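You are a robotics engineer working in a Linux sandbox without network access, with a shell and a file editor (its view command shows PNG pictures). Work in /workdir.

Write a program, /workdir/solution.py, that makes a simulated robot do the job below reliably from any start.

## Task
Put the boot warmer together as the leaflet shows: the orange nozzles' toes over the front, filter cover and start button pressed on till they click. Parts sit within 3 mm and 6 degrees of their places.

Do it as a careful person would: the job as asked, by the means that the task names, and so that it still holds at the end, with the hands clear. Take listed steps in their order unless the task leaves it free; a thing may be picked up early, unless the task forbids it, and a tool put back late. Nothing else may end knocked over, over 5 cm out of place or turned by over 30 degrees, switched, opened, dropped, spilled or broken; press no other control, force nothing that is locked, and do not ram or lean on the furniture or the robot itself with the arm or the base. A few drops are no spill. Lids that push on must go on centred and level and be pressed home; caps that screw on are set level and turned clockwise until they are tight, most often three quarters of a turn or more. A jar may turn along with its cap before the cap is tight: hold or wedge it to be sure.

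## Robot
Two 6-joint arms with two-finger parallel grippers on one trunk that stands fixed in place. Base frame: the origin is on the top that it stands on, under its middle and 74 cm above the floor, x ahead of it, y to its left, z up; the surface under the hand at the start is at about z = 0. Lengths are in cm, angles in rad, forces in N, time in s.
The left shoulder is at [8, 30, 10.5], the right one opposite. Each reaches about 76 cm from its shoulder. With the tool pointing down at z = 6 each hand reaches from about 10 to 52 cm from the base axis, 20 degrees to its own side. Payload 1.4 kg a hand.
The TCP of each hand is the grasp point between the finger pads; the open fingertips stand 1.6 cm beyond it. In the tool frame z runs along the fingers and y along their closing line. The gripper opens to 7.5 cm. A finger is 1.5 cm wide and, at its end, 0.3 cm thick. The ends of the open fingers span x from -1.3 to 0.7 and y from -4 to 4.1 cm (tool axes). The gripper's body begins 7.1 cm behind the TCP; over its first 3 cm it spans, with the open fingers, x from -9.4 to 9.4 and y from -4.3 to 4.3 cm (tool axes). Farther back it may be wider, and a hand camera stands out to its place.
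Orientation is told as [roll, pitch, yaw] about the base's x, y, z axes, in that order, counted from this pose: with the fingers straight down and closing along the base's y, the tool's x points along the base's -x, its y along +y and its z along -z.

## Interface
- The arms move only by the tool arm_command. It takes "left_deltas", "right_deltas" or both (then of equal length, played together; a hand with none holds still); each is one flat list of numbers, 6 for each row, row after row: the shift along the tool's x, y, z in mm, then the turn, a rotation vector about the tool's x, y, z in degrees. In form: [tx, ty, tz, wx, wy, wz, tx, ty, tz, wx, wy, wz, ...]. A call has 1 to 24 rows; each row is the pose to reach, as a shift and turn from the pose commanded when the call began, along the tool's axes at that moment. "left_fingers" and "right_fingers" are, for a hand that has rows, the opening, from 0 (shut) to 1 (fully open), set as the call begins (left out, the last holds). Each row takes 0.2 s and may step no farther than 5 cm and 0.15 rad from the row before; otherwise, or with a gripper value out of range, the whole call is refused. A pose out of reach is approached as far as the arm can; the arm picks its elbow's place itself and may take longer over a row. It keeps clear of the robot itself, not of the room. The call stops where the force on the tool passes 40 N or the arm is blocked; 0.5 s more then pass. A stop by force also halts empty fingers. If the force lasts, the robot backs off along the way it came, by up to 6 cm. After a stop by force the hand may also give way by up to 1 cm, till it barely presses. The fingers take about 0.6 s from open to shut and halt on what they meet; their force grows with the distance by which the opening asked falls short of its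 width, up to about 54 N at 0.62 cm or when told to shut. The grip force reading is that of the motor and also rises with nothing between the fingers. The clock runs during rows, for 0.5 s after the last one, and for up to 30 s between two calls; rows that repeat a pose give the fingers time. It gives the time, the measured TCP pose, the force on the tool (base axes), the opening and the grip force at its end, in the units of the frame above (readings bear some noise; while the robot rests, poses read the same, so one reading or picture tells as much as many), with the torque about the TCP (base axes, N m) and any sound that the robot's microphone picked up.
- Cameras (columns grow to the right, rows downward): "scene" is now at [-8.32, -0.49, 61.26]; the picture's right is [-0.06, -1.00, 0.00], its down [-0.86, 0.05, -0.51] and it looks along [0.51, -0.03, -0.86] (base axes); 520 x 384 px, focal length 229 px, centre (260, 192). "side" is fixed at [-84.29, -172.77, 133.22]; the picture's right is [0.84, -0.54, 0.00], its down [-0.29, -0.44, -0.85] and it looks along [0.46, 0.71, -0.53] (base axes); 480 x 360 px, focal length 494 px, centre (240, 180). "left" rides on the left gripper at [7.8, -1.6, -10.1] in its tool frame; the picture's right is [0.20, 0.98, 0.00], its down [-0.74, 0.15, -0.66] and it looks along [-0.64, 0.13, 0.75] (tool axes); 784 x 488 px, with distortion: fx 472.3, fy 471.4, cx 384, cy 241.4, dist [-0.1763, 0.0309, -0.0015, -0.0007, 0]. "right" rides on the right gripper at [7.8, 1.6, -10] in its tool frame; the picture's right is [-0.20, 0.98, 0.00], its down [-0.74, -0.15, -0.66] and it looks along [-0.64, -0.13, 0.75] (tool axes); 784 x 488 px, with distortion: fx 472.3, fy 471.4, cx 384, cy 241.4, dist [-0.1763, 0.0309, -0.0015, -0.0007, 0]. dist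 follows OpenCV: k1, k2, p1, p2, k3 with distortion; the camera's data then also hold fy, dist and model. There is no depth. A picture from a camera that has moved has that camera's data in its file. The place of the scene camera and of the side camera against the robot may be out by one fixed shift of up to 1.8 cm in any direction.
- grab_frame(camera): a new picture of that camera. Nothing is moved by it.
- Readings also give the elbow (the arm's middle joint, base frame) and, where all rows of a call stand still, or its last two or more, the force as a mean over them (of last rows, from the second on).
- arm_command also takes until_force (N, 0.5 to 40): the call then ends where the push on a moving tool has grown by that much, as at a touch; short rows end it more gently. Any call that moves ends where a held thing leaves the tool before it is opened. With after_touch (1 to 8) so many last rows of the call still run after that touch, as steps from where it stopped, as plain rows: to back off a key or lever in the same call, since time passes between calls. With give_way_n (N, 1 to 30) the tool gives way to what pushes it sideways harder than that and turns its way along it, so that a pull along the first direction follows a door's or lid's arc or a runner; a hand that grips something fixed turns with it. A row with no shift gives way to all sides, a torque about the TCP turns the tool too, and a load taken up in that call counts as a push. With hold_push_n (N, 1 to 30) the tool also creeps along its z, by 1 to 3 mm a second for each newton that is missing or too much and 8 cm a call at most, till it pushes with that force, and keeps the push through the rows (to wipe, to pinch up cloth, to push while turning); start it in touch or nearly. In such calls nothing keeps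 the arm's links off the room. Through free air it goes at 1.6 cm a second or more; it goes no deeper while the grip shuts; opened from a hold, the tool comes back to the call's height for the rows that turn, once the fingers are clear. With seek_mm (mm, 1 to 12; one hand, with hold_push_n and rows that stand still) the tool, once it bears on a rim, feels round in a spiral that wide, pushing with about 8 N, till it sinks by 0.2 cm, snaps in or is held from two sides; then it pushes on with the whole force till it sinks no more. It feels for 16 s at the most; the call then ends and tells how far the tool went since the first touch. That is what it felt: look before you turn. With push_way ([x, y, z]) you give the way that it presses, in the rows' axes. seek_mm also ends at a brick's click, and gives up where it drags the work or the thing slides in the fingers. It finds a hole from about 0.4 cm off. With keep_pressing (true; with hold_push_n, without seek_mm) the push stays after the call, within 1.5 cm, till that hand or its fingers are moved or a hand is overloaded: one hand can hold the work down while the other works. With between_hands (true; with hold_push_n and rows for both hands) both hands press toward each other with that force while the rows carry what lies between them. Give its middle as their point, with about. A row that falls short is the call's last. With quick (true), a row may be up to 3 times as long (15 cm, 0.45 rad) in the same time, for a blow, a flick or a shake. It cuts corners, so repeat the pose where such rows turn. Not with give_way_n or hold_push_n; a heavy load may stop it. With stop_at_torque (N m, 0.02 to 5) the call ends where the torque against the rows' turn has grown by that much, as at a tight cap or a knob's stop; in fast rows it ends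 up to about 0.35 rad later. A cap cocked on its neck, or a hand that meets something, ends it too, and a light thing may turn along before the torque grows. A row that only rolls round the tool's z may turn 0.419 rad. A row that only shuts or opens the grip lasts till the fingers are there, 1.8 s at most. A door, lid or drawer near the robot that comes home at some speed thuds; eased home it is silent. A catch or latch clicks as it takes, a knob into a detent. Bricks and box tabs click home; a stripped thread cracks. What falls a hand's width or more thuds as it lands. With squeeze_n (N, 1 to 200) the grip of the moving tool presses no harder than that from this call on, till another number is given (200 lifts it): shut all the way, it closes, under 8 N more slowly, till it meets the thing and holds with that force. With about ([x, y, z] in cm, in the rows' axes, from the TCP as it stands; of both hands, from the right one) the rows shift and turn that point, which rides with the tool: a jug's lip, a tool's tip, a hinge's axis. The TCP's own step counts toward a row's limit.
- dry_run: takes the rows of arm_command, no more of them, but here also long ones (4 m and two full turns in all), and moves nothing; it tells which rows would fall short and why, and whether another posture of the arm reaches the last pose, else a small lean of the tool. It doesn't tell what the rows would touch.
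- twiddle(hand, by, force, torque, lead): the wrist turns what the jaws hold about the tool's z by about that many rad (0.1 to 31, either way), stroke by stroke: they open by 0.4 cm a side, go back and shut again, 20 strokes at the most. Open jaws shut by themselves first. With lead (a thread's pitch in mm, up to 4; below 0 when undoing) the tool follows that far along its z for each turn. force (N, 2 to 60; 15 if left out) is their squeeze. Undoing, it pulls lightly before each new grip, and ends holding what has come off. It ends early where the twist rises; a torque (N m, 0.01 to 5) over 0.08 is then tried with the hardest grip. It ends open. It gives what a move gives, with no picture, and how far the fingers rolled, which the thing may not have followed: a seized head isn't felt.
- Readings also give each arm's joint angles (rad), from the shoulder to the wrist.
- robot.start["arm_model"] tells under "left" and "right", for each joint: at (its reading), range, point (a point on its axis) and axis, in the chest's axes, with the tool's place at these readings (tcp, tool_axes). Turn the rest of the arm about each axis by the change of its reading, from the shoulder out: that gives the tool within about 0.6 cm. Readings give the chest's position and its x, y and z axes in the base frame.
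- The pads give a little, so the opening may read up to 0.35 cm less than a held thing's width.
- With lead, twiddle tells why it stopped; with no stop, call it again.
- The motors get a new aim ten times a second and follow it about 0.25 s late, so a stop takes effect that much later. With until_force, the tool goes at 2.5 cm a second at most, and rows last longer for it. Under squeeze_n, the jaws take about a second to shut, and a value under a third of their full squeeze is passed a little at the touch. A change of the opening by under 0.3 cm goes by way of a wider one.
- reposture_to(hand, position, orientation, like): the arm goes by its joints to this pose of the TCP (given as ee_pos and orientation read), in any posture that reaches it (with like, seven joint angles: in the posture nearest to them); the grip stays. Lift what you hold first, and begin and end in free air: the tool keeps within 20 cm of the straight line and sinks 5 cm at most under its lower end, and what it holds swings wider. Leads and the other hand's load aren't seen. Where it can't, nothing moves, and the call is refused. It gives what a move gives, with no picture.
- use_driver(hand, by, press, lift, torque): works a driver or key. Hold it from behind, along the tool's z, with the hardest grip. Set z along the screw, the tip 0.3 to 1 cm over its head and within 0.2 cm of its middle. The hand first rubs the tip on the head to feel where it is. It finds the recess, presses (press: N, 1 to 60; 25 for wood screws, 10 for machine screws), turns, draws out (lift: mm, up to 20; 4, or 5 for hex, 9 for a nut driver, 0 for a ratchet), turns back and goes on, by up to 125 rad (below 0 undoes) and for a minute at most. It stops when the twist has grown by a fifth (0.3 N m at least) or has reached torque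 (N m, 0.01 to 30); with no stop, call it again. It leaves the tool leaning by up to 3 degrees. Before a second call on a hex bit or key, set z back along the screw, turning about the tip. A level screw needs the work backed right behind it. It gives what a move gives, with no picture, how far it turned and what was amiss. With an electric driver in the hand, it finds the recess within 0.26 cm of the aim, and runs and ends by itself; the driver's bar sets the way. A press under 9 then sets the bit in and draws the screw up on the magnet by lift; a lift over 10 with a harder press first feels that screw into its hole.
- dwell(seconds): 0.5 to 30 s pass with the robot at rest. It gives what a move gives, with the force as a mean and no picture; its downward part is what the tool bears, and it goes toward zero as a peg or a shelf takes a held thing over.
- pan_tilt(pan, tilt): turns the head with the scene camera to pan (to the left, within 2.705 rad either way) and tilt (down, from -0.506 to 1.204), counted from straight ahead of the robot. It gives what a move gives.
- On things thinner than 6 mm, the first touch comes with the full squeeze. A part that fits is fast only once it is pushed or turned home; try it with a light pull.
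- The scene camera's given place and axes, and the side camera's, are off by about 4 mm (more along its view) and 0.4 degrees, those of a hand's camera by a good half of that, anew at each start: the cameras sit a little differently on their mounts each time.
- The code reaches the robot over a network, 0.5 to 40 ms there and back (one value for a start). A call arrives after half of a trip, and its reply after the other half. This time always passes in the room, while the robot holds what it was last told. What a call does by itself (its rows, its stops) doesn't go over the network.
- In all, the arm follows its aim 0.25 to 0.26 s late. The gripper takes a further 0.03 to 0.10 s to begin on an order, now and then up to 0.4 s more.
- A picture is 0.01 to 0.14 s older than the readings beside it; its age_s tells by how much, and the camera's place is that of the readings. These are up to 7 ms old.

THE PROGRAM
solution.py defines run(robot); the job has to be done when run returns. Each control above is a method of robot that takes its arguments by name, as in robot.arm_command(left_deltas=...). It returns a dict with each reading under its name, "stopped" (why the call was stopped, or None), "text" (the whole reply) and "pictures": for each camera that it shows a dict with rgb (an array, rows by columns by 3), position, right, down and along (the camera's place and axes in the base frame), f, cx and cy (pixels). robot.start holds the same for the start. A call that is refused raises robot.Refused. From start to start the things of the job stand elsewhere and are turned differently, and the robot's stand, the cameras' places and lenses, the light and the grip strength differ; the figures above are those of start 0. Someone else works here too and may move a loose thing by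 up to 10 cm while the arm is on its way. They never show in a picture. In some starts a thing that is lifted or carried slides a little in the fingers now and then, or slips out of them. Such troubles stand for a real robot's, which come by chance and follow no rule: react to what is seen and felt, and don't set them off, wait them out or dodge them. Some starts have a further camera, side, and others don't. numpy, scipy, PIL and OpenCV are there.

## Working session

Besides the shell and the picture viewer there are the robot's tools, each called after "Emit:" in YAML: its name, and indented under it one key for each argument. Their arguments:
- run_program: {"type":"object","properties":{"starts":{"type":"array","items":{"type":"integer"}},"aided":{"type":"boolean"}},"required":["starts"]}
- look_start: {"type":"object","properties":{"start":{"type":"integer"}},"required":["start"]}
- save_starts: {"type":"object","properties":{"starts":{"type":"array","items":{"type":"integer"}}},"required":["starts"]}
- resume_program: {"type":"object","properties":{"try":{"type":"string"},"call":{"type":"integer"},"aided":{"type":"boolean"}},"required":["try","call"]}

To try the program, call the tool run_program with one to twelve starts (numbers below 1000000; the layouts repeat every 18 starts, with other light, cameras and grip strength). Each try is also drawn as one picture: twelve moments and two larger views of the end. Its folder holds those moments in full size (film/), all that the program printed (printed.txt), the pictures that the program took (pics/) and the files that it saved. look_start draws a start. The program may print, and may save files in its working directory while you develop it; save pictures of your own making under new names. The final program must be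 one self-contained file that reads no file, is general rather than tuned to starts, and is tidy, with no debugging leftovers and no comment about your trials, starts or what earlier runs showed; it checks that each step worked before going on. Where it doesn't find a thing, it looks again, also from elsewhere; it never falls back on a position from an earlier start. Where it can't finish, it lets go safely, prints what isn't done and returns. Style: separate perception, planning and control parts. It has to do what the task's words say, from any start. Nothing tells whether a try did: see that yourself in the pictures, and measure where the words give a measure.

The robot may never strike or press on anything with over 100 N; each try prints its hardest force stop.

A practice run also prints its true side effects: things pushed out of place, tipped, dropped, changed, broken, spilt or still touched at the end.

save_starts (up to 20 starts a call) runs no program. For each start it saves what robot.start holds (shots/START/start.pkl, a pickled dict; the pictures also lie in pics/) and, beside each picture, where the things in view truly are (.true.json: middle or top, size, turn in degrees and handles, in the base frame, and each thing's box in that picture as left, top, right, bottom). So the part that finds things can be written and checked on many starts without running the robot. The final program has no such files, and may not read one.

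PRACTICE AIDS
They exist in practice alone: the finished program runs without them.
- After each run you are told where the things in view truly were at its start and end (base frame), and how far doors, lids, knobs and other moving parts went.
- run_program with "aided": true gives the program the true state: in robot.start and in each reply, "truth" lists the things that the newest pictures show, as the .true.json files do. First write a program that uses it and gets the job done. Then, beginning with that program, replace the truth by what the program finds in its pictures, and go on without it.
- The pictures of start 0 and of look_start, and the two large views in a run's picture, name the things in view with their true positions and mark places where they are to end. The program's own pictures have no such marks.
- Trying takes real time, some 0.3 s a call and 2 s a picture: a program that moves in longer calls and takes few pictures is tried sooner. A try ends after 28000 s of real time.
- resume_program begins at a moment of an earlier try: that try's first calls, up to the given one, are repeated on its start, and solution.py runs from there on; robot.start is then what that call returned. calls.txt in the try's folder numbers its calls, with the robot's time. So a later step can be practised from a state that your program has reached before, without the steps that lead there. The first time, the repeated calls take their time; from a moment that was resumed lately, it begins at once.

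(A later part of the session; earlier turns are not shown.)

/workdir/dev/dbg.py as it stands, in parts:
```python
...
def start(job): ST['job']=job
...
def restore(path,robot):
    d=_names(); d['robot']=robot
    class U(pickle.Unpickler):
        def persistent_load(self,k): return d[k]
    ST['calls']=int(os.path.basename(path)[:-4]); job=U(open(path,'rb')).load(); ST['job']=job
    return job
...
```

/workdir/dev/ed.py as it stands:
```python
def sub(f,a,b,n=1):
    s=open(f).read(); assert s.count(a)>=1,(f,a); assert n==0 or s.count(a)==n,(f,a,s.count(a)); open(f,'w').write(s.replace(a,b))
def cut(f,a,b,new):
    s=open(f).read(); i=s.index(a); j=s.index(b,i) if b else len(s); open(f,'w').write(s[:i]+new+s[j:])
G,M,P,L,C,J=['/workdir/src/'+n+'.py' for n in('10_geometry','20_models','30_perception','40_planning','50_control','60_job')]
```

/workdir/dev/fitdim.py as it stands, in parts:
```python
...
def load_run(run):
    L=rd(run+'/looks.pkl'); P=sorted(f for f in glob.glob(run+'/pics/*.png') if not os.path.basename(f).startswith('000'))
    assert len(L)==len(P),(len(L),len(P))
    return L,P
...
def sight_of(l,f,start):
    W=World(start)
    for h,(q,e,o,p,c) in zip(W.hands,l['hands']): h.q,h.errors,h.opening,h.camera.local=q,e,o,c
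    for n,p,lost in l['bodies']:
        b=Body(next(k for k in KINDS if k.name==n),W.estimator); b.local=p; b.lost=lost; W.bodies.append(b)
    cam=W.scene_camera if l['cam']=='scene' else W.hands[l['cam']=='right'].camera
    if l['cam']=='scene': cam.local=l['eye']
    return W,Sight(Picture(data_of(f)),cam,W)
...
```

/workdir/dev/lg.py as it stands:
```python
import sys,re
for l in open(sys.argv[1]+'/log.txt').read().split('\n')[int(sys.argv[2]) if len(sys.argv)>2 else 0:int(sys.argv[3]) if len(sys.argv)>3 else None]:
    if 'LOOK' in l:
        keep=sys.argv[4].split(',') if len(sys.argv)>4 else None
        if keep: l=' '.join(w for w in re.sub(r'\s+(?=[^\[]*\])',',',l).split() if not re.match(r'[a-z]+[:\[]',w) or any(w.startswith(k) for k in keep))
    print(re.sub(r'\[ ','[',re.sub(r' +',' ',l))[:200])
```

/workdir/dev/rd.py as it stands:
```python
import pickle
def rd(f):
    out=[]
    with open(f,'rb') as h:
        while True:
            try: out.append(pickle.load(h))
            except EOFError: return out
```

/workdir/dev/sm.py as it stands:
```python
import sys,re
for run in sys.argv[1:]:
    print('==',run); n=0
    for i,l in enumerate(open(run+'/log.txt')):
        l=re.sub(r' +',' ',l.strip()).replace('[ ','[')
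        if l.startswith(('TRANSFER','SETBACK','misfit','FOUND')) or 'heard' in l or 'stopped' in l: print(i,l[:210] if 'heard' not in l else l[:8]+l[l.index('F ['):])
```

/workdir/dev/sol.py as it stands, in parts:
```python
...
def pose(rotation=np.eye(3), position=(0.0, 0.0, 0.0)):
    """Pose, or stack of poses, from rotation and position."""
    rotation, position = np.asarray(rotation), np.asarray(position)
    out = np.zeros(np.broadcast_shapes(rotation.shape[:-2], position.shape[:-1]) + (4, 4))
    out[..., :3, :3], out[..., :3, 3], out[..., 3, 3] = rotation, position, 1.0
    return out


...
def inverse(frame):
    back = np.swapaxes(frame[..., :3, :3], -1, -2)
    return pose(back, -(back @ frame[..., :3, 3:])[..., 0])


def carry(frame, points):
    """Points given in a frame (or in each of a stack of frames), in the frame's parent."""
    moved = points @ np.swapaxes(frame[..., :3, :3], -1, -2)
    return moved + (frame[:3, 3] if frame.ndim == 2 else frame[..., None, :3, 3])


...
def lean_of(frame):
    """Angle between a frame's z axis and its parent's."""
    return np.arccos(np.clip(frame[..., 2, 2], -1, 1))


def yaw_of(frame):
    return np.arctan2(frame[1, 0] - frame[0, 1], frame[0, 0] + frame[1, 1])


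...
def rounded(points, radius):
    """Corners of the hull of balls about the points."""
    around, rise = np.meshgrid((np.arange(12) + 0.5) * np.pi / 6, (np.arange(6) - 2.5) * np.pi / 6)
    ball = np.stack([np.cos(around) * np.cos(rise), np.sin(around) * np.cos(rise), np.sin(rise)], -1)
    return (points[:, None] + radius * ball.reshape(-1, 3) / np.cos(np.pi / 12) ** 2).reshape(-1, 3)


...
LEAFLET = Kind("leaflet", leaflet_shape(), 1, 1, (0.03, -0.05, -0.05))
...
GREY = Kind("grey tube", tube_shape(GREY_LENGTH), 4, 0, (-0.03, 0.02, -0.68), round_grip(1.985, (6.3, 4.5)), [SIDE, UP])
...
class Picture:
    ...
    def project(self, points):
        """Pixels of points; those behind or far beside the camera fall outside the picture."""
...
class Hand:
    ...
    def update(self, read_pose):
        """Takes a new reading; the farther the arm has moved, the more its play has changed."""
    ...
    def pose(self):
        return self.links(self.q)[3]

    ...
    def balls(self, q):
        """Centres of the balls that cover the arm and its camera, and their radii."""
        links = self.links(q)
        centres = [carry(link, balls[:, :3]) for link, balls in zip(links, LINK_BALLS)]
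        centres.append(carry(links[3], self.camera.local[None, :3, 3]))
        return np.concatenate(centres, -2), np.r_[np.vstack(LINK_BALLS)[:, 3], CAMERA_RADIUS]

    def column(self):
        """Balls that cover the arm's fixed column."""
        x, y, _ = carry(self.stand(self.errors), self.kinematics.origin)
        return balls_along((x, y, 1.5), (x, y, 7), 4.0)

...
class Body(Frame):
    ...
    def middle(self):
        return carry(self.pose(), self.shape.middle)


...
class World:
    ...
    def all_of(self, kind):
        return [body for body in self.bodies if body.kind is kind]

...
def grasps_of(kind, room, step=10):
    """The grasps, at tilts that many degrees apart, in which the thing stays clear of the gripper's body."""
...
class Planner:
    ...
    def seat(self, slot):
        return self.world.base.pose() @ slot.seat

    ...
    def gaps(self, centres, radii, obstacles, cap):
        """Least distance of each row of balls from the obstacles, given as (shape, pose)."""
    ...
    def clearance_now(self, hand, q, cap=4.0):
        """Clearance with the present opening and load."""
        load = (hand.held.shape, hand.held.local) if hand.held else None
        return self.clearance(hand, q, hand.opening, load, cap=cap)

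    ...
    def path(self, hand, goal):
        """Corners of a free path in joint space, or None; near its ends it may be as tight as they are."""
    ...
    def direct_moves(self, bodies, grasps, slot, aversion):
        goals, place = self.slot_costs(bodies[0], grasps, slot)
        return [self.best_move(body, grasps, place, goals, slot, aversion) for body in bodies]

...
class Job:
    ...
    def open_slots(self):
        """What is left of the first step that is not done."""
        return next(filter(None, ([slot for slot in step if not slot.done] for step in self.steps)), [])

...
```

Emit:
run_program:
  starts: [100,104,116,124]
  aided: true

```text
start 100: the program ran to its end; ended at 746 s after 458 calls; force stops 0; side effects: none; picture: runs/015_start100/film.png
truly, at the start (base frame, cm): boot warmer base middle [31.3, 13.1, 3.6], turned 30.0 degrees; drip pan middle [27.4, 37.2, 0.8], turned -1.0 degrees; long grey tube middle [7.7, 48.3, 5.2], turned -127.0 degrees; long grey tube middle [45.8, 61.9, 5.2], turned 150.0 degrees; long grey tube middle [11.9, -8.1, 5.2], turned -28.0 degrees; long grey tube middle [45.2, -13.4, 5.2], turned 91.0 degrees; short black tube middle [13.4, 55.4, 3.7], turned 45.0 degrees; orange boot nozzle middle [27.5, 46.1, 3.2], turned -61.0 degrees; teal glove nozzle middle [46.6, 45.6, 3.4], turned -123.0 degrees; short black tube middle [47.4, -23.2, 3.7], turned -136.0 degrees; orange boot nozzle middle [30.3, -14.4, 3.2], turned -73.0 degrees; teal glove nozzle middle [46.7, -6.5, 3.4], turned -94.0 degrees; air filter middle [35.6, -7.8, 1.6], turned 28.0 degrees; cedar cartridge middle [58.9, -6.8, 1.6], turned -176.0 degrees; filter cover middle [35.0, -23.2, 1.9], turned -174.0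 degrees; start button middle [16.7, 48.8, 0.9], turned 72.0 degrees
truly, at the end (base frame, cm): boot warmer base middle [31.3, 13.1, 3.6], turned 30.0 degrees; drip pan middle [29.1, 16.7, 5.8], turned 30.0 degrees; long grey tube middle [32.3, 18.5, 10.6], turned 107.0 degrees; long grey tube middle [26.0, 14.8, 10.6], turned 75.0 degrees; long grey tube middle [38.6, 22.1, 10.6], turned 34.0 degrees; long grey tube middle [19.9, 11.2, 10.6], turned 133.0 degrees; short black tube middle [38.5, 22.1, 17.6], turned -30.0 degrees; orange boot nozzle middle [20.5, 10.0, 22.6], turned 30.0 degrees; teal glove nozzle middle [32.3, 18.4, 17.3], turned -166.0 degrees; short black tube middle [19.8, 11.1, 17.6], turned -70.0 degrees; orange boot nozzle middle [39.1, 20.9, 22.6], turned 29.0 degrees; teal glove nozzle middle [26.0, 14.8, 17.3], turned -77.0 degrees; air filter middle [25.8, 4.3, 6.6], turned 31.0 degrees; filter cover middle [27.7, 5.4, 6.9], turned -150.0 degrees; start button middle [42.0, 13.5, 5.9], turned -4.0 degrees; green lace peg middle [31.2, -52.2, 1.4], turned -90.0 degrees
truly, parts that move: light switch rocker turns from -7 (shut) to 7 (open) degrees: 7 at the start, 7 to 7 on the way, 7 at the end
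Setback: the orange nozzle has moved.
The boot warmer is put together.

start 104: the program ran to its end; ended at 689 s after 406 calls; force stops 0; side effects: none; picture: runs/015_start104/film.png
truly, at the start (base frame, cm): boot warmer base middle [23.3, -6.6, 3.6], turned 167.0 degrees; drip pan middle [32.7, 11.5, 0.8], turned -5.0 degrees; long grey tube middle [46.6, 21.6, 5.2], turned -53.0 degrees; long grey tube middle [22.2, 35.9, 5.2], turned 2.0 degrees; long grey tube middle [28.3, -24.0, 5.2], turned -43.0 degrees; long grey tube middle [46.2, -52.3, 5.2], turned -112.0 degrees; short black tube middle [39.2, 19.9, 3.7], turned 107.0 degrees; orange boot nozzle middle [25.5, 20.8, 3.2], turned -94.0 degrees; teal glove nozzle middle [36.8, 29.5, 3.4], turned 20.0 degrees; short black tube middle [39.5, -26.5, 3.7], turned 127.0 degrees; orange boot nozzle middle [31.6, -36.7, 3.2], turned -96.0 degrees; teal glove nozzle middle [30.5, -30.5, 3.4], turned -84.0 degrees; air filter middle [13.0, -23.9, 1.6], turned -72.0 degrees; cedar cartridge middle [40.3, -44.6, 1.6], turned -40.0 degrees; filter cover middle [25.3, -48.8, 1.9], turned 67.0 degrees; start button middle [11.8, 17.1, 0.9], turned -93.0 degrees
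truly, at the end (base frame, cm): boot warmer base middle [23.3, -6.6, 3.6], turned 167.0 degrees; drip pan middle [22.4, -10.7, 5.8], turned -13.0 degrees; long grey tube middle [18.8, -9.9, 10.6], turned -129.0 degrees; long grey tube middle [11.8, -8.3, 10.6], turned -100.0 degrees; long grey tube middle [25.9, -11.5, 10.6], turned -4.0 degrees; long grey tube middle [32.9, -13.1, 10.6], turned -50.0 degrees; short black tube middle [11.8, -8.3, 17.6], turned 62.0 degrees; orange boot nozzle middle [12.1, -7.1, 22.6], turned 166.0 degrees; teal glove nozzle middle [25.9, -11.6, 17.3], turned -38.0 degrees; short black tube middle [33.0, -13.2, 17.6], turned 136.0 degrees; orange boot nozzle middle [33.3, -12.0, 22.6], turned 168.0 degrees; teal glove nozzle middle [18.8, -9.9, 17.3], turned -111.0 degrees; cedar cartridge middle [28.9, -3.1, 6.6], turned 35.0 degrees; filter cover middle [31.2, -3.5, 6.9], turned 166.0 degrees; start button middle [15.2, 0.4, 5.9], turned -135.0 degrees
Setback: the right arm was held up.
Setback: the start button or its place has shifted.
The boot warmer is put together.

start 116: the program ran to its end; ended at 674 s after 402 calls; force stops 0; side effects: none; picture: runs/015_start116/film.png
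truly, at the start (base frame, cm): boot warmer base middle [27.8, 5.1, 3.6], turned 97.0 degrees; drip pan middle [48.3, 26.8, 0.8], turned -4.0 degrees; long grey tube middle [5.0, 13.1, 5.2], turned 142.0 degrees; long grey tube middle [12.5, 46.3, 5.2], turned -147.0 degrees; long grey tube middle [11.5, -12.7, 5.2], turned -143.0 degrees; long grey tube middle [44.5, 4.4, 5.2], turned 160.0 degrees; short black tube middle [19.7, 37.6, 3.7], turned -84.0 degrees; orange boot nozzle middle [33.7, 35.6, 3.2], turned -88.0 degrees; teal glove nozzle middle [35.0, 42.3, 3.4], turned -135.0 degrees; short black tube middle [56.5, -30.9, 3.7], turned -30.0 degrees; orange boot nozzle middle [45.5, -15.8, 3.2], turned -66.0 degrees; teal glove nozzle middle [44.1, -8.1, 3.4], turned -86.0 degrees; air filter middle [32.9, -15.0, 1.6], turned -96.0 degrees; cedar cartridge middle [38.7, -30.6, 1.6], turned 116.0 degrees; filter cover middle [26.1, -38.7, 1.9], turned 20.0 degrees; start button middle [27.4, 43.6, 0.9], turned -94.0 degrees
truly, at the end (base frame, cm): boot warmer base middle [27.8, 5.1, 3.6], turned 97.0 degrees; drip pan middle [23.7, 4.7, 5.8], turned -83.0 degrees; long grey tube middle [24.1, 1.1, 10.6], turned 156.0 degrees; long grey tube middle [24.9, -6.1, 10.6], turned 53.0 degrees; long grey tube middle [22.5, 15.4, 10.6], turned -108.0 degrees; long grey tube middle [23.3, 8.2, 10.6], turned 143.0 degrees; short black tube middle [24.9, -6.1, 17.6], turned 164.0 degrees; orange boot nozzle middle [26.2, -6.0, 22.6], turned 96.0 degrees; teal glove nozzle middle [24.1, 1.1, 17.3], turned 67.0 degrees; short black tube middle [22.5, 15.4, 17.6], turned 55.0 degrees; orange boot nozzle middle [23.8, 15.6, 22.6], turned 97.0 degrees; teal glove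 nozzle middle [23.3, 8.2, 17.3], turned -54.0 degrees; air filter middle [33.6, -3.3, 6.6], turned -88.0 degrees; cedar cartridge middle [33.2, 0.9, 6.6], turned 163.0 degrees; filter cover middle [33.4, -1.3, 6.9], turned 97.0 degrees; start button middle [31.7, 15.1, 5.9], turned -130.0 degrees
Setback: the black tube has moved.
The boot warmer is put together.

start 124: the program ran to its end; ended at 3339 s after 1048 calls; force stops 0; side effects: none; picture: runs/015_start124/film.png
truly, at the start (base frame, cm): boot warmer base middle [39.1, -23.1, 3.6], turned -86.0 degrees; drip pan middle [37.8, -3.1, 0.8], turned 0.0 degrees; long grey tube middle [46.0, 7.8, 5.2], turned -54.0 degrees; long grey tube middle [52.7, 19.3, 5.2], turned 24.0 degrees; long grey tube middle [48.8, -50.2, 5.2], turned 95.0 degrees; long grey tube middle [14.4, -33.1, 5.2], turned 85.0 degrees; short black tube middle [7.8, -9.3, 3.7], turned 59.0 degrees; orange boot nozzle middle [28.9, 5.3, 3.2], turned 152.0 degrees; teal glove nozzle middle [37.1, 12.7, 3.4], turned -71.0 degrees; short black tube middle [11.7, -47.1, 3.7], turned -78.0 degrees; orange boot nozzle middle [29.2, -53.1, 3.2], turned -78.0 degrees; teal glove nozzle middle [36.6, -43.8, 3.4], turned -89.0 degrees; air filter middle [19.8, -45.1, 1.6], turned 9.0 degrees; cedar cartridge middle [25.2, -60.4, 1.6], turned -38.0 degrees; filter cover middle [41.5, -58.9, 1.9], turned -25.0 degrees; start button middle [36.3, 19.6, 0.9], turned -53.0 degrees
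truly, at the end (base frame, cm): boot warmer base middle [39.1, -23.1, 3.6], turned -86.0 degrees; drip pan middle [43.2, -22.9, 5.8], turned 94.0 degrees; long grey tube middle [35.1, 21.8, 5.2], turned -42.0 degrees; long grey tube middle [23.2, 17.3, 5.2], turned 28.0 degrees; long grey tube middle [43.0, -19.2, 10.6], turned 141.0 degrees; long grey tube middle [14.4, -33.1, 5.2], turned 85.0 degrees; short black tube middle [7.8, -9.3, 3.7], turned 59.0 degrees; orange boot nozzle middle [28.9, 5.3, 3.2], turned 152.0 degrees; teal glove nozzle middle [18.5, 6.6, 3.4], turned -100.0 degrees; short black tube middle [11.7, -47.1, 3.7], turned -78.0 degrees; orange boot nozzle middle [29.2, -53.1, 3.2], turned -78.0 degrees; teal glove nozzle middle [36.6, -43.8, 3.4], turned -89.0 degrees; air filter middle [33.7, -14.4, 6.6], turned 104.0 degrees; cedar cartridge middle [33.9, -18.7, 6.6], turned 48.0 degrees; filter cover middle [33.9, -16.4, 6.9], turned 94.0 degrees; start button middle [34.7, -32.9, 5.9], turned -141.0 degrees
Setback: the right arm finds no free path.
Setback: the right arm finds no free path.
Setback: the right arm finds no free path.
Setback: the right arm finds no free path.
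Setback: the right arm finds no free path.
Setback: the right arm finds no free path.
Setback: the right arm finds no free path.
Setback: the right arm finds no free path.
Setback: the right arm finds no free path.
Setback: the right arm finds no free path.
Setback: the right arm finds no free path.
Cannot go on: there is no way to take the grey tube to its place.
Not done: grey tube, grey tube, grey tube, teal nozzle, teal nozzle, black tube, black tube, orange nozzle, orange nozzle.
```

```bash
cd /workdir && python3 dev/sm.py runs/015_start124 | grep -v misfit | cut -c1-170 | head -70
```

```text
== runs/015_start124
8 FOUND base[39.3 -23.9 3.4]t0 pan[37.7 -3.6 0.8]t0 teal[37.2 12.3 3.4]t0 teal[36.6 -44.7 3.4]t0 butto[36.4 19.3 0.8]t0 grey[49.1 -51.3 5.1]t0 cover[41.6 -60.1 1.9]t0 gre
25 FOUND cedar[24.6 -60.8 1.6]t0 grey[48.2 -50.9 5.1]t0 black[11.1 -47.7 3.7]t0 MISSING ['leaflet']
29 FOUND MISSING ['leaflet']
33 FOUND MISSING ['leaflet']
37 FOUND MISSING ['leaflet']
40 FOUND MISSING ['leaflet']
44 FOUND MISSING ['leaflet']
48 FOUND MISSING ['leaflet']
52 FOUND MISSING ['leaflet']
57 FOUND MISSING ['leaflet']
61 FOUND MISSING ['leaflet']
65 FOUND MISSING ['leaflet']
67 TRANSFER drip pan right at [37.4 -3.6 -0.1] -> slot [42.8 -23.5 5. ] lean 0 tilt 5 wide 6.7 cost 2.0 real 244s
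90 FOUND leafl[61.6 -25.3 12.5]t0 MISSING []
91 TRANSFER cedar cartridge right at [24.6 -60.9 -0. ] -> slot [33.6 -19.4 5.4] lean 0 tilt 10 wide 4.6 cost 0.0 real 296s
117 TRANSFER air filter right at [19.2 -45.8 -0. ] -> slot [33.3 -14.9 5.4] lean 0 tilt 10 wide 5.4 cost 0.0 real 347s
155 TRANSFER start button right at [36.1 19. -0. ] -> slot [34.1 -33.6 5.2] lean 0 tilt 30 wide 5.0 cost 1.8 real 425s
185 FOUND MISSING ['black tube']
188 FOUND black[10.9 -47.6 3.7]t0 MISSING []
197 #170 365F [-3 0 11] o0.0 g44 {'heard': 'snap'}
203 TRANSFER filter cover right at [40.6 -59.8 -0. ] -> slot [33.3 -17.1 5.3] lean 0 tilt 10 wide 7.5 cost 0.2 real 522s
247 #216 438F [2 2 2] o0.0 g0 {'heard': 'snap'}
252 TRANSFER grey tube right at [48. -51.1 0. ] -> slot [42.5 -20. 5.4] lean 0 tilt 20 wide 6.2 cost 0.1 real 633s
276 FOUND MISSING ['grey tube']
279 FOUND MISSING ['grey tube']
282 FOUND MISSING ['grey tube']
286 FOUND MISSING ['grey tube']
290 FOUND MISSING ['grey tube']
295 FOUND grey[13.6 -33.8 5.2]t0 MISSING []
298 TRANSFER teal nozzle left at [36.7 11.9 0. ] -> table [18. 6. 0.] lean 0 tilt 10 wide 5.4 cost 3.8 real 825s
319 TRANSFER grey tube right at [45.6 6.9 0. ] -> slot [42.8 -27.3 5.4] lean 0 tilt 40 wide 6.2 cost 4.7 real 892s
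320 SETBACK the right arm finds no free path
323 TRANSFER grey tube right at [52.5 18.4 -0. ] -> slot [42.8 -27.3 5.4] lean 0 tilt 65 wide 5.1 cost 5.7 real 922s
324 SETBACK the right arm finds no free path
327 TRANSFER grey tube right at [45.6 6.9 0. ] -> slot [42.8 -27.3 5.4] lean 0 tilt 40 wide 6.2 cost 6.4 real 989s
328 SETBACK the right arm finds no free path
331 TRANSFER grey tube right at [45.6 6.9 0. ] -> slot [42.8 -27.3 5.4] lean 0 tilt 65 wide 5.1 cost 7.2 real 1062s
332 SETBACK the right arm finds no free path
335 TRANSFER grey tube left at [45.6 6.9 0. ] -> table [34.5 18. 0. ] lean 0 tilt 20 wide 6.2 cost 7.5 real 1135s
355 TRANSFER grey tube right at [34.6 18. 0. ] -> slot [42.8 -27.3 5.4] lean 0 tilt 50 wide 6.2 cost 7.2 real 1234s
356 SETBACK the right arm finds no free path
359 TRANSFER grey tube right at [52.3 18.4 -0. ] -> slot [42.8 -27.3 5.4] lean 0 tilt 65 wide 5.1 cost 7.3 real 1307s
360 SETBACK the right arm finds no free path
363 TRANSFER grey tube left at [52.3 18.4 -0. ] -> table [22.5 18. 0. ] lean 0 tilt 20 wide 6.2 cost 7.8 real 1385s
384 TRANSFER grey tube right at [22.5 18.2 0. ] -> slot [42.8 -27.3 5.4] lean 0 tilt 40 wide 6.2 cost 6.3 real 1485s
385 SETBACK the right arm finds no free path
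388 TRANSFER grey tube left at [22.5 18.2 0. ] -> table [22.5 18. 0. ] lean 0 tilt 10 wide 6.2 cost 7.8 real 1558s
408 TRANSFER grey tube left at [22.5 18.4 -0. ] -> table [22.5 18. 0. ] lean 0 tilt 10 wide 6.2 cost 7.8 real 1654s
427 TRANSFER grey tube right at [22.5 18.4 0. ] -> slot [42.8 -27.3 5.4] lean 0 tilt 40 wide 6.2 cost 7.9 real 1744s
428 SETBACK the right arm finds no free path
431 TRANSFER grey tube left at [34.6 18. 0. ] -> table [21. -16.5 0. ] lean 0 tilt 20 wide 6.2 cost 8.2 real 1818s
452 TRANSFER grey tube left at [22.5 18.4 0. ] -> table [34.5 18. 0. ] lean 0 tilt 10 wide 6.2 cost 8.6 real 1924s
473 TRANSFER grey tube left at [34.6 18. -0. ] -> table [22.5 16.5 0. ] lean 0 tilt 10 wide 6.2 cost 8.8 real 2031s
494 TRANSFER grey tube left at [22.5 16.8 0. ] -> table [22.5 18. 0. ] lean 0 tilt 10 wide 6.2 cost 9.0 real 2136s
514 TRANSFER grey tube left at [22.5 18.3 0. ] -> table [25.5 18. 0. ] lean 0 tilt 10 wide 6.2 cost 9.2 real 2241s
534 TRANSFER grey tube left at [25.5 18. 0. ] -> table [24. 18. 0.] lean 0 tilt 10 wide 6.2 cost 9.1 real 2350s
553 TRANSFER grey tube left at [24. 17.9 -0. ] -> table [34.5 16.5 0. ] lean 0 tilt 10 wide 6.2 cost 8.6 real 2451s
574 TRANSFER grey tube right at [34.6 16.6 -0. ] -> slot [42.7 -27.3 5.4] lean 0 tilt 50 wide 6.2 cost 8.7 real 2555s
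575 SETBACK the right arm finds no free path
578 TRANSFER grey tube left at [34.6 16.6 -0. ] -> table [22.5 18. 0. ] lean 0 tilt 10 wide 6.2 cost 9.0 real 2627s
597 TRANSFER grey tube left at [22.5 18.3 0. ] -> table [28.5 -4.5 0. ] lean 0 tilt 10 wide 6.2 cost 8.6 real 2724s
618 TRANSFER grey tube left at [28.7 -4.4 0. ] -> table [22.5 16.5 0. ] lean 0 tilt 10 wide 6.2 cost 8.9 real 2828s
640 TRANSFER grey tube left at [22.5 16.8 0. ] -> table [24. 18. 0.] lean 0 tilt 10 wide 6.2 cost 9.2 real 2937s
660 TRANSFER grey tube left at [24.1 18. -0. ] -> table [22.5 16.5 0. ] lean 0 tilt 10 wide 6.2 cost 8.9 real 3041s
683 TRANSFER grey tube left at [21.1 -16.5 0. ] -> table [21. -15. 0.] lean 0 tilt 20 wide 6.2 cost 9.6 real 3157s
706 TRANSFER grey tube left at [22.6 16.4 0. ] -> table [34.5 18. 0. ] lean 0 tilt 10 wide 6.2 cost 8.9 real 3261s
726 TRANSFER grey tube left at [34.6 18.1 -0. ] -> table [27. -4.5 0. ] lean 0 tilt 10 wide 6.2 cost 9.0 real 3352s
745 TRANSFER grey tube left at [27. -4.6 0. ] -> table [22.5 16.5 0. ] lean 0 tilt 10 wide 6.2 cost 9.1 real 3460s
765 TRANSFER grey tube left at [22.6 16.4 0. ] -> table [34.5 18. 0. ] lean 0 tilt 10 wide 6.2 cost 8.9 real 3562s
```

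View /workdir/shots/16/pics/000_scene.png

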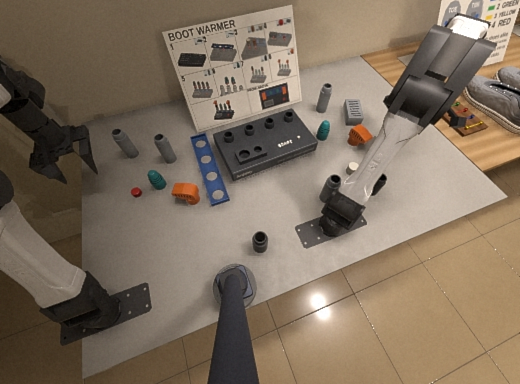

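```bash
cd /workdir && grep -n "CHECKPOINT" runs/015_start124/log.txt | sed -n 1,12p | tr '\n' ' '; python3 dev/lg.py runs/015_start124 268 300 grey,base | cut -c1-200; cat > dev/ck.py <<'EOF'
import os; os.environ['NOSAVE']='1'
import sol,dbg,pickle,cv2,numpy as np,time,sys
from sol import *
dbg.G.update(vars(sol)); dbg.LOG[0]=open('/dev/null','w')
def load(run,n): return dbg.restore(f'/workdir/runs/{run}/ck/{n}.pkl',None)
def show(W):
    for b in W.bodies: print(b.kind.name,np.round(b.middle(),1),round(np.degrees(lean_of(b.pose()))),'lost'*b.lost,'seated'*b.seated,end='; ')
    print([np.round(h.column()[0,:3],1) for h in W.hands])
EOF
```

```text
5:CHECKPOINT 4 88:CHECKPOINT 72 115:CHECKPOINT 95 152:CHECKPOINT 129 182:CHECKPOINT 156 201:CHECKPOINT 172 240:CHECKPOINT 208 250:CHECKPOINT 217 274:CHECKPOINT 238 316:CHECKPOINT 272 322:CHECKPOINT 275 326:CHECKPOINT 276 #235 LOOK 77 right base:0.88/0.2 grey:0.81/0.8 grey:0.99/0.1 | err base[-0.72,-0.84,-0.14]t0/0.1 grey[-0.78,-0.93,0.06]t0/0.1 grey[27.92,12.97,5.46]t0/0.1
 misfit grey tube 0.07 0.08 0.3
#236 475 r n3 [42.53 -20.03 11.76] lag [-0.05 0.06 -0.11] [-0.2 0.3 0.1] F [2 0 1] o5.3 g0 {'fingers': 0.7} 
#237 477 r n7 [40.53 -20.74 17.62] lag [0.04 0.08 -0.35] [-0.2 0.3 -0.1] F [0 0 -1] o5.3 g0 
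#238 LOOK 78 right base:0.92/0.3 grey:0.85/0.9 grey:0.93/0.5 grey:0.99/0.1 | err base[-0.73,-0.84,-0.14]t0/0.1 grey[27.89,12.96,5.54]t0/0.9
CHECKPOINT 238
#239 481 r n15 [33.93 -43.8 36.95] lag [0.03 0.31 0. ] [-0.2 0.2 0.7] F [1 0 2] o5.3 g0 
#240 LOOK 79 scene base:0.78/0.5 grey:0.91/1.0 grey:0.82/1.0 grey:0.86/1.0 grey:0.00/1.0 | err base[-0.72,-0.84,-0.14]t0/0.1 grey[27.91,12.97,5.54]t0/0.9 LOST:grey
FOUND MISSING ['grey tube']
#241 488 r n11 [35.24 -43.01 20.35] lag [-0.19 -0.13 0.03] [-0.2 -0.1 -0.1] F [-1 0 0] o7.5 g0 {'fingers': 1.0} 
#242 LOOK 80 right base:0.98/0.0 grey:0.00/1.0? | err base[-0.74,-0.83,-0.14]t0/0.1 grey[27.89,12.98,5.54]t0/0.9 LOST:grey
FOUND MISSING ['grey tube']
#243 502 r n14 [23.34 -10.98 18.86] lag [0.15 0.19 -0.08] [0.3 -0. 0.1] F [2 1 2] o7.5 g0 {'fingers': 1.0} 
#244 LOOK 81 right base:0.88/0.4 grey:0.95/0.1 grey:0.91/0.4 | err base[-0.73,-0.84,-0.14]t0/0.1 grey[27.9,12.96,5.54]t0/0.9 LOST:grey
FOUND MISSING ['grey tube']
#245 512 r n16 [34.07 -43.99 36.79] lag [0.17 0.14 -0.16] [0.2 -0. 0.3] F [1 1 2] o7.5 g0 
#246 515 l n15 [14.63 39.52 17.09] lag [0.39 -0.01 0.13] [-0.1 -0.4 -0.2] F [0 -1 0] o7.5 g0 {'fingers': 1.0} 
#247 LOOK 82 left | err base[-0.73,-0.84,-0.14]t0/0.1 grey[27.9,12.96,5.54]t0/0.9 LOST:grey
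FOUND MISSING ['grey tube']
#248 524 l n15 [33.71 42.92 38.76] lag [-0.12 0.17 -0.24] [-0.3 0.1 0.5] F [0 -1 4] o7.5 g0 
#249 530 r n23 [-0.24 -19.86 16.8 ] lag [-0.25 0.17 0.16] [0.3 0.3 0.4] F [0 2 0] o7.5 g0 {'fingers': 1.0} 
#250 LOOK 83 right base:0.77/0.1 grey:0.97/0.3 | err base[-0.69,-0.89,-0.14]t0/0.2 grey[27.94,12.92,5.54]t0/1.0 LOST:grey
FOUND MISSING ['grey tube']
#251 539 r n23 [34.07 -44.04 36.7 ] lag [0.12 0.15 -0.24] [0.2 0.2 0.3] F [1 -1 0] o7.5 g0 
#252 545 l n24 [22.62 -16.16 18.46] lag [0.18 -0.12 0.13] [-0.3 -0.2 0.6] F [-1 4 0] o7.5 g0 {'fingers': 1.0} 
#253 545 l n1 [22.64 -16.13 18.47] lag [0.2 -0.09 0.14] [-0.3 -0.2 0.6] F [1 -1 1] o7.5 g0 {'fingers': 1.0} 
#254 LOOK 84 left base:0.80/0.1 grey:0.10/0.5? | err base[-0.65,-0.89,-0.14]t0/0.2 grey[27.96,12.92,5.54]t0/1.0 LOST:grey
FOUND grey[13.6 -33.8 5.2]t0 MISSING []
#255 554 l n24 [33.87 42.52 39. ] lag [0.06 -0.15 0.01] [-0.2 0.2 -0.5] F [1 0 4] o7.5 g0 
#256 555 l n1 [33.87 42.53 39. ] lag [0.06 -0.14 0.01] [-0.1 0.2 -0.5] F [0 0 2] o7.5 g0 
TRANSFER teal nozzle left at [36.7 11.9 0. ] -> table [18. 6. 0.] lean 0 tilt 10 wide 5.4 cost 3.8 real 825s
#257 589 l n18 [35.68 12.6 8.63] lag [-0.04 0.15 0.03] [-0.4 -0.2 0.1] F [-1 1 0] o5.39 g0 {'fingers': 0.71} 
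```

```bash
cd /workdir && sed -n 6,30p runs/015_start124/log.txt | cut -c1-420 | grep -v " n[0-9]"; sed -n 8,25p runs/015_start124/log.txt | grep -c " n[0-9]"
```

```text
#7 LOOK 0 scene  
FOUND base[ 39.3 -23.9   3.4]t0 pan[37.7 -3.6  0.8]t0 teal[37.2 12.3  3.4]t0 teal[ 36.6 -44.7   3.4]t0 butto[36.4 19.3  0.8]t0 grey[ 49.1 -51.3   5.1]t0 cover[ 41.6 -60.1   1.9]t0 grey[53.1 19.   5.1]t0 air[ 19.7 -46.1   1.6]t0 orang[ 29.2 -54.2   3.2]t0 orang[29.   4.9  3.2]t0 grey[46.2  7.4  5.2]t0 black[ 7.6 -9.9  3.7]t0 MISSING ['leaflet', 'cedar cartridge', 'grey tube', 'black tube']
#9 LOOK 1 right base:0.84/0.7 pan:0.86/0.4 orang:1.00/0.1 grey:0.99/1.0 teal:1.00/1.0 grey:0.88/1.0 cover:0.85/0.5 grey:0.87/0.1 | err base[-0.01 -0.34 -0.14]t0/0.1 grey[ 34.41 -17.48  -0.05]t0/0.0 black[-4.11 37.48 -0.05]t0/0.0
#11 LOOK 2 right fing:0.54/0.7 fing:0.73/0.6 base:0.86/0.8 pan:0.89/0.5 teal:0.97/0.5 orang:0.90/1.0 teal:1.00/0.7 butto:0.99/0.6 | err base[-0.17 -0.39 -0.14]t0/0.1 grey[ 34.2  -17.54  -0.05]t0/0.0 black[-4.23 37.42 -0.05]t0/0.0
#13 LOOK 3 right fing:0.57/0.7 fing:0.73/0.6 base:0.85/0.9 pan:0.98/0.4 orang:0.92/0.8 teal:0.98/0.8 cover:0.94/1.0 | err base[-0.23 -0.43 -0.14]t0/0.1 grey[ 34.17 -17.58  -0.05]t0/0.0 black[-4.26 37.39 -0.05]t0/0.0
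#16 LOOK 4 left fing:0.58/0.7 fing:0.72/0.6 pan:0.90/0.4 base:0.66/0.8* grey:0.96/0.9 orang:0.89/0.9 air:0.94/1.0 | err base[ 0.07 -0.99 -0.13]t0/0.3 grey[ 34.3  -17.74  -0.06]t0/0.0 black[-3.96 37.31 -0.05]t0/0.0
#18 LOOK 5 left fing:0.73/0.5 fing:0.59/0.6 base:0.82/0.8 pan:0.91/0.5* teal:0.95/0.4 cover:0.75/0.6 orang:0.93/1.0 air:0.49/0.4 cedar:0.97/0.6 | err base[ 0.01 -0.91 -0.13]t0/0.2 grey[ 34.09 -17.04  -0.05]t0/0.0 black[-3.96 37.33 -0.05]t0/0.0
#20 LOOK 6 left fing:0.74/0.5 fing:0.60/0.6 base:0.91/0.9 grey:0.95/0.8 grey:0.94/0.8 cover:0.83/0.8 teal:0.86/0.6 orang:0.90/0.7 air:0.88/0.6 | err base[-0.14 -0.66 -0.13]t0/0.2 grey[ 34.14 -17.53  -0.05]t0/0.0 black[-4.13 37.5  -0.05]t0/0.0
#23 LOOK 7 right fing:0.73/0.5 fing:0.59/0.6 base:0.96/0.1 grey:0.94/0.9 grey:0.95/1.0 | err base[-0.48 -0.63 -0.12]t0/0.2 grey[ 33.81 -17.71  -0.05]t0/0.0
FOUND cedar[ 24.6 -60.8   1.6]t0 grey[ 48.2 -50.9   5.1]t0 black[ 11.1 -47.7   3.7]t0 MISSING ['leaflet']
#26 LOOK 8 left base:0.90/0.6 black:0.77/0.8 grey:0.98/1.0 grey:0.98/1.0 cover:0.77/0.7 teal:0.95/0.6 | err base[-0.59 -0.54 -0.12]t0/0.2 grey[ 33.7  -17.6   -0.05]t0/0.0
FOUND MISSING ['leaflet']
9
```

```bash
cd /workdir && python3 - <<'EOF'
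import cv2,numpy as np
a=cv2.imread('runs/015_start124/ov/000.jpg'); b=cv2.imread('runs/015_start124/ov/084.jpg')
cv2.imwrite('v/a.jpg',np.hstack([a[0:600,200:1040],cv2.resize(b,(int(b.shape[1]*600/b.shape[0]),600))[:,150:800]]))
EOF
```

```text
(no output)
```

View /workdir/v/a.jpg

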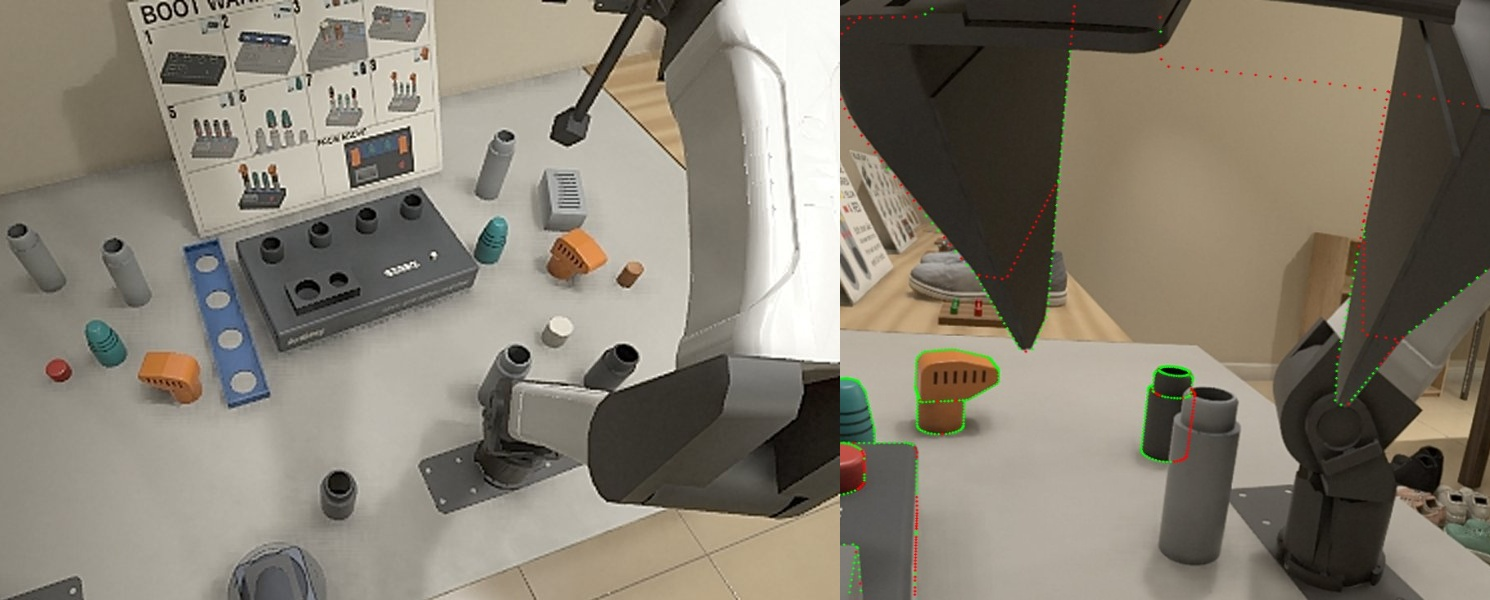

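```bash
cd /workdir/dev && cat > t_a.py <<'EOF'
from ck import *
job=load('015_start124',275); W=job.world; PL=job.planner; show(W)
print('leaflet',np.round(W.all_of(LEAFLET)[0].pose()[:3,3],1),np.degrees(yaw_of(W.all_of(LEAFLET)[0].pose())))
job.attempts=[]
slots=job.open_slots(); loose=[b for b in W.bodies if b.kind is GREY and b.parent is None]
for sl in slots:
  for b in loose:
    for G in (grasps_of(GREY,2.2),grasps_of(GREY,1.1,5)):
        T=PL.direct_moves([b],G,sl,job.aversion)[0]; print(np.round(PL.seat(sl)[:2,3]),np.round(b.middle()[:2]),round(T.cost,1),T.hand.name,end=' | ')
    print()
h=W.hands[1]
def parts(q):
    out={}
    for b in W.bodies:
        c,r=h.balls(q[None]); g=PL.gaps(c,r,[(b.shape,b.pose())],4.0)[0]
        if g<2.5: out[b.kind.name+str(np.round(b.middle()[:2]))]=round(g,2)
    return out
for pan in np.arange(-1.2,1.3,0.3):
    q=h.q.copy(); q[0]=pan; print(round(pan,1),[round(float(PL.clearance_now(h,(q+[0,s,0,0,0,0])[None])[0]),1) for s in (0,.3,.6,.9)],parts(q))
EOF
python3 t_a.py
```

```text
base [ 38.5 -23.9   3.5] 0  ; drip pan [ 42.6 -23.8   5.8] 0  seated; teal nozzle [18.1  6.   3.4] 0  ; teal nozzle [ 35.7 -44.6   3.4] 0  ; start button [ 34.  -33.7   5.9] 2  seated; grey tube [ 42.4 -20.1  10.7] 1  seated; filter cover [ 33.3 -17.2   7. ] 0  seated; grey tube [52.5 18.4  5.1] 0  ; air filter [ 33.1 -15.2   6.5] 2  seated; orange nozzle [ 28.2 -53.8   3.2] 0  ; orange nozzle [28.5  4.6  3.2] 0  ; grey tube [45.6  6.9  5.2] 0  ; black tube [ 7.2 -9.9  3.7] 0  ; cedar cartridge [ 33.3 -19.5   6.6] 1  seated; grey tube [ 13.7 -33.8   5.2] 0  ; black tube [ 10.8 -47.7   3.7] 0  ; leaflet [ 61.3 -25.5  12.5] 0  ; [array([ 6.1, 29.7,  1.5]), array([  7.1, -30.5,   1.5])]
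leaflet [ 52.4 -26.   -0. ] 3.618528607427547
[ 42. -13.] [52. 18.] 0.3 left | [ 42. -13.] [52. 18.] 0.8 left | 
[ 42. -13.] [46.  7.] 0.3 left | [ 42. -13.] [46.  7.] 0.8 left | 
[ 42. -13.] [ 14. -34.] inf left | [ 42. -13.] [ 14. -34.] inf left | 
[ 43. -27.] [52. 18.] inf left | [ 43. -27.] [52. 18.] 5.7 right | 
[ 43. -27.] [46.  7.] 4.7 right | [ 43. -27.] [46.  7.] 5.2 right | 
[ 43. -27.] [ 14. -34.] inf left | [ 43. -27.] [ 14. -34.] inf left | 
[ 43. -35.] [52. 18.] 4.2 right | [ 43. -35.] [52. 18.] 4.2 right | 
[ 43. -35.] [46.  7.] 3.0 right | [ 43. -35.] [46.  7.] 3.5 right | 
[ 43. -35.] [ 14. -34.] inf left | [ 43. -35.] [ 14. -34.] inf left | 
-1.2 [-0.6, -0.6, -0.6, -0.6] {'grey tube[ 14. -34.]': np.float64(-0.19)}
-0.9 [-0.5, -0.5, -0.5, -0.5] {'grey tube[ 14. -34.]': np.float64(-0.18)}
-0.6 [0.5, 0.5, 0.5, 0.5] {'grey tube[ 14. -34.]': np.float64(0.15)}
-0.3 [0.4, 0.4, 0.4, 0.4] {'grey tube[ 14. -34.]': np.float64(0.13)}
0.0 [-0.6, -0.6, -0.6, -1.0] {'grey tube[ 14. -34.]': np.float64(-0.18)}
0.3 [-0.6, -0.6, -0.6, -3.3] {'grey tube[ 14. -34.]': np.float64(-0.19)}
0.6 [0.4, 0.4, 0.4, -1.8] {'grey tube[ 14. -34.]': np.float64(0.12)}
0.9 [1.9, 1.9, 1.9, -0.5] {'grey tube[ 14. -34.]': np.float64(0.65)}
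1.2 [3.8, 3.8, 3.8, -0.8] {'grey tube[ 14. -34.]': np.float64(1.28)}
```

```bash
cd /workdir/dev && sed -n 1,40p fitdim.py | cut -c1-220
```

```text
"""fit shape parameters on stored looks"""
import sys,os,json,glob; sys.path.insert(0,'/workdir/dev'); os.environ['NOSAVE']='1'
import numpy as np, pickle, cv2, sol, dbg
from sol import *
from rd import rd
from PIL import Image
np.set_printoptions(suppress=True,linewidth=200,precision=3)
def load_run(run):
    L=rd(run+'/looks.pkl'); P=sorted(f for f in glob.glob(run+'/pics/*.png') if not os.path.basename(f).startswith('000'))
    assert len(L)==len(P),(len(L),len(P))
    return L,P
def data_of(f):
    d=json.load(open(f[:-4]+'.json')); d['rgb']=np.array(Image.open(f).convert('RGB')); return d
def sight_of(l,f,start):
    W=World(start)
    for h,(q,e,o,p,c) in zip(W.hands,l['hands']): h.q,h.errors,h.opening,h.camera.local=q,e,o,c
    for n,p,lost in l['bodies']:
        b=Body(next(k for k in KINDS if k.name==n),W.estimator); b.local=p; b.lost=lost; W.bodies.append(b)
    cam=W.scene_camera if l['cam']=='scene' else W.hands[l['cam']=='right'].camera
    if l['cam']=='scene': cam.local=l['eye']
    return W,Sight(Picture(data_of(f)),cam,W)
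def resid(s,shape,placed,screens,cov=spreads(0.15,1.0)):
    m=s.fit(shape,placed,cov,screens)
    if m is None: return None,None,None
    sm,_=s.outline(shape,m.pose,screens); u,n,L=s.trace(shape,m.pose,sm); o,c=s.picture.nearest_edges(u,n,shape.shade[sm],1.5)
    return m,(np.minimum(o*o,2.0**2)*(c>0.014)+4*(c<=0.014))@L/L.sum(),(sm,u,n,o,c)
```

```bash
cd /workdir/dev && cat > t_a.py <<'EOF'
from fitdim import *
run='/workdir/runs/015_start124'
L,P=load_run(run); start=pickle.load(open('../shots/16/start.pkl','rb'))
ims=[]
for n,crop in ((84,None),(79,None)):
    W,s=sight_of(L[n],P[n],start); h=W.hands[1]; print(np.round(h.errors[12:15],2),np.round(np.degrees(h.errors[15:18]),2),np.round(np.degrees(h.errors[:6]),1))
    sc=2 if n==84 else 4
    im=cv2.resize(((s.picture.rgb[...,::-1]/255)**.55*255).astype('uint8'),None,fx=sc,fy=sc,interpolation=cv2.INTER_CUBIC)
    c,r=h.balls(h.q); B=np.vstack([np.c_[c,r][:8],h.column()])
    for b in B:
        p=carry(inverse(s.camera.pose()),b[:3]); u=s.picture.project(rounded(p[None],b[3]))
        cv2.polylines(im,[cv2.convexHull((u*sc).astype(np.int32))],True,(0,255,0),1)
    u=s.picture.project(carry(inverse(s.camera.pose()),np.array([7.,-31,8]))).astype(int)*sc
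    im=im[max(u[1]-300,0):u[1]+300,max(u[0]-300,0):u[0]+300]
    im=cv2.copyMakeBorder(im,0,600-im.shape[0],0,600-im.shape[1],0)
    ims.append(im[::-1,::-1] if n==84 else im)
cv2.imwrite('../v/a.jpg',np.hstack(ims))
EOF
python3 t_a.py
```

```text
[ 1.13 -0.58 -0.41] [ 0.26 -1.14  0.05] [-0.4  0.3 -0.4  4.3  0.2  0.1]
[ 1.1  -0.47 -0.4 ] [ 0.29 -1.04  0.06] [-0.4  0.2 -0.4  4.3  0.2  0. ]
```

View /workdir/v/a.jpg

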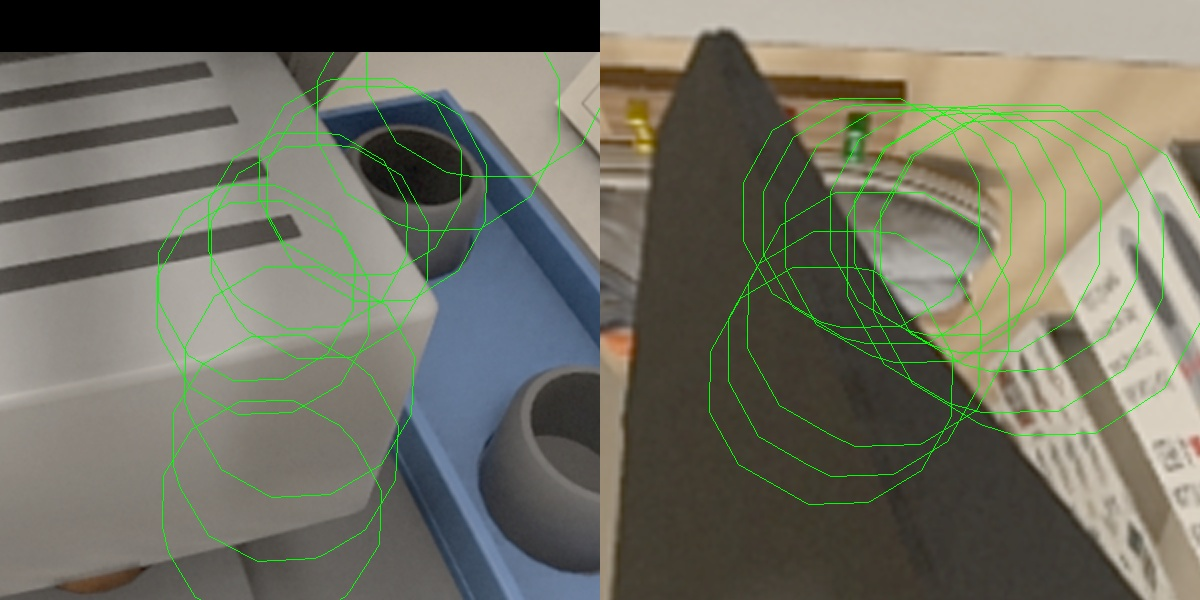

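```bash
cd /workdir/dev && python3 - <<'EOF'
from ed import *
sub('fitdim.py',"P=sorted(f for f in glob.glob(run+'/pics/*.png') if not os.path.basename(f).startswith('000'))","P=sorted((f for f in glob.glob(run+'/pics/*.png') if not os.path.basename(f).startswith('000')),key=lambda f:int(os.path.basename(f).split('_')[0]))")
EOF
python3 t_a.py
```

```text
[ 1.13 -0.58 -0.41] [ 0.26 -1.14  0.05] [-0.4  0.3 -0.4  4.3  0.2  0.1]
[ 1.1  -0.47 -0.4 ] [ 0.29 -1.04  0.06] [-0.4  0.2 -0.4  4.3  0.2  0. ]
```

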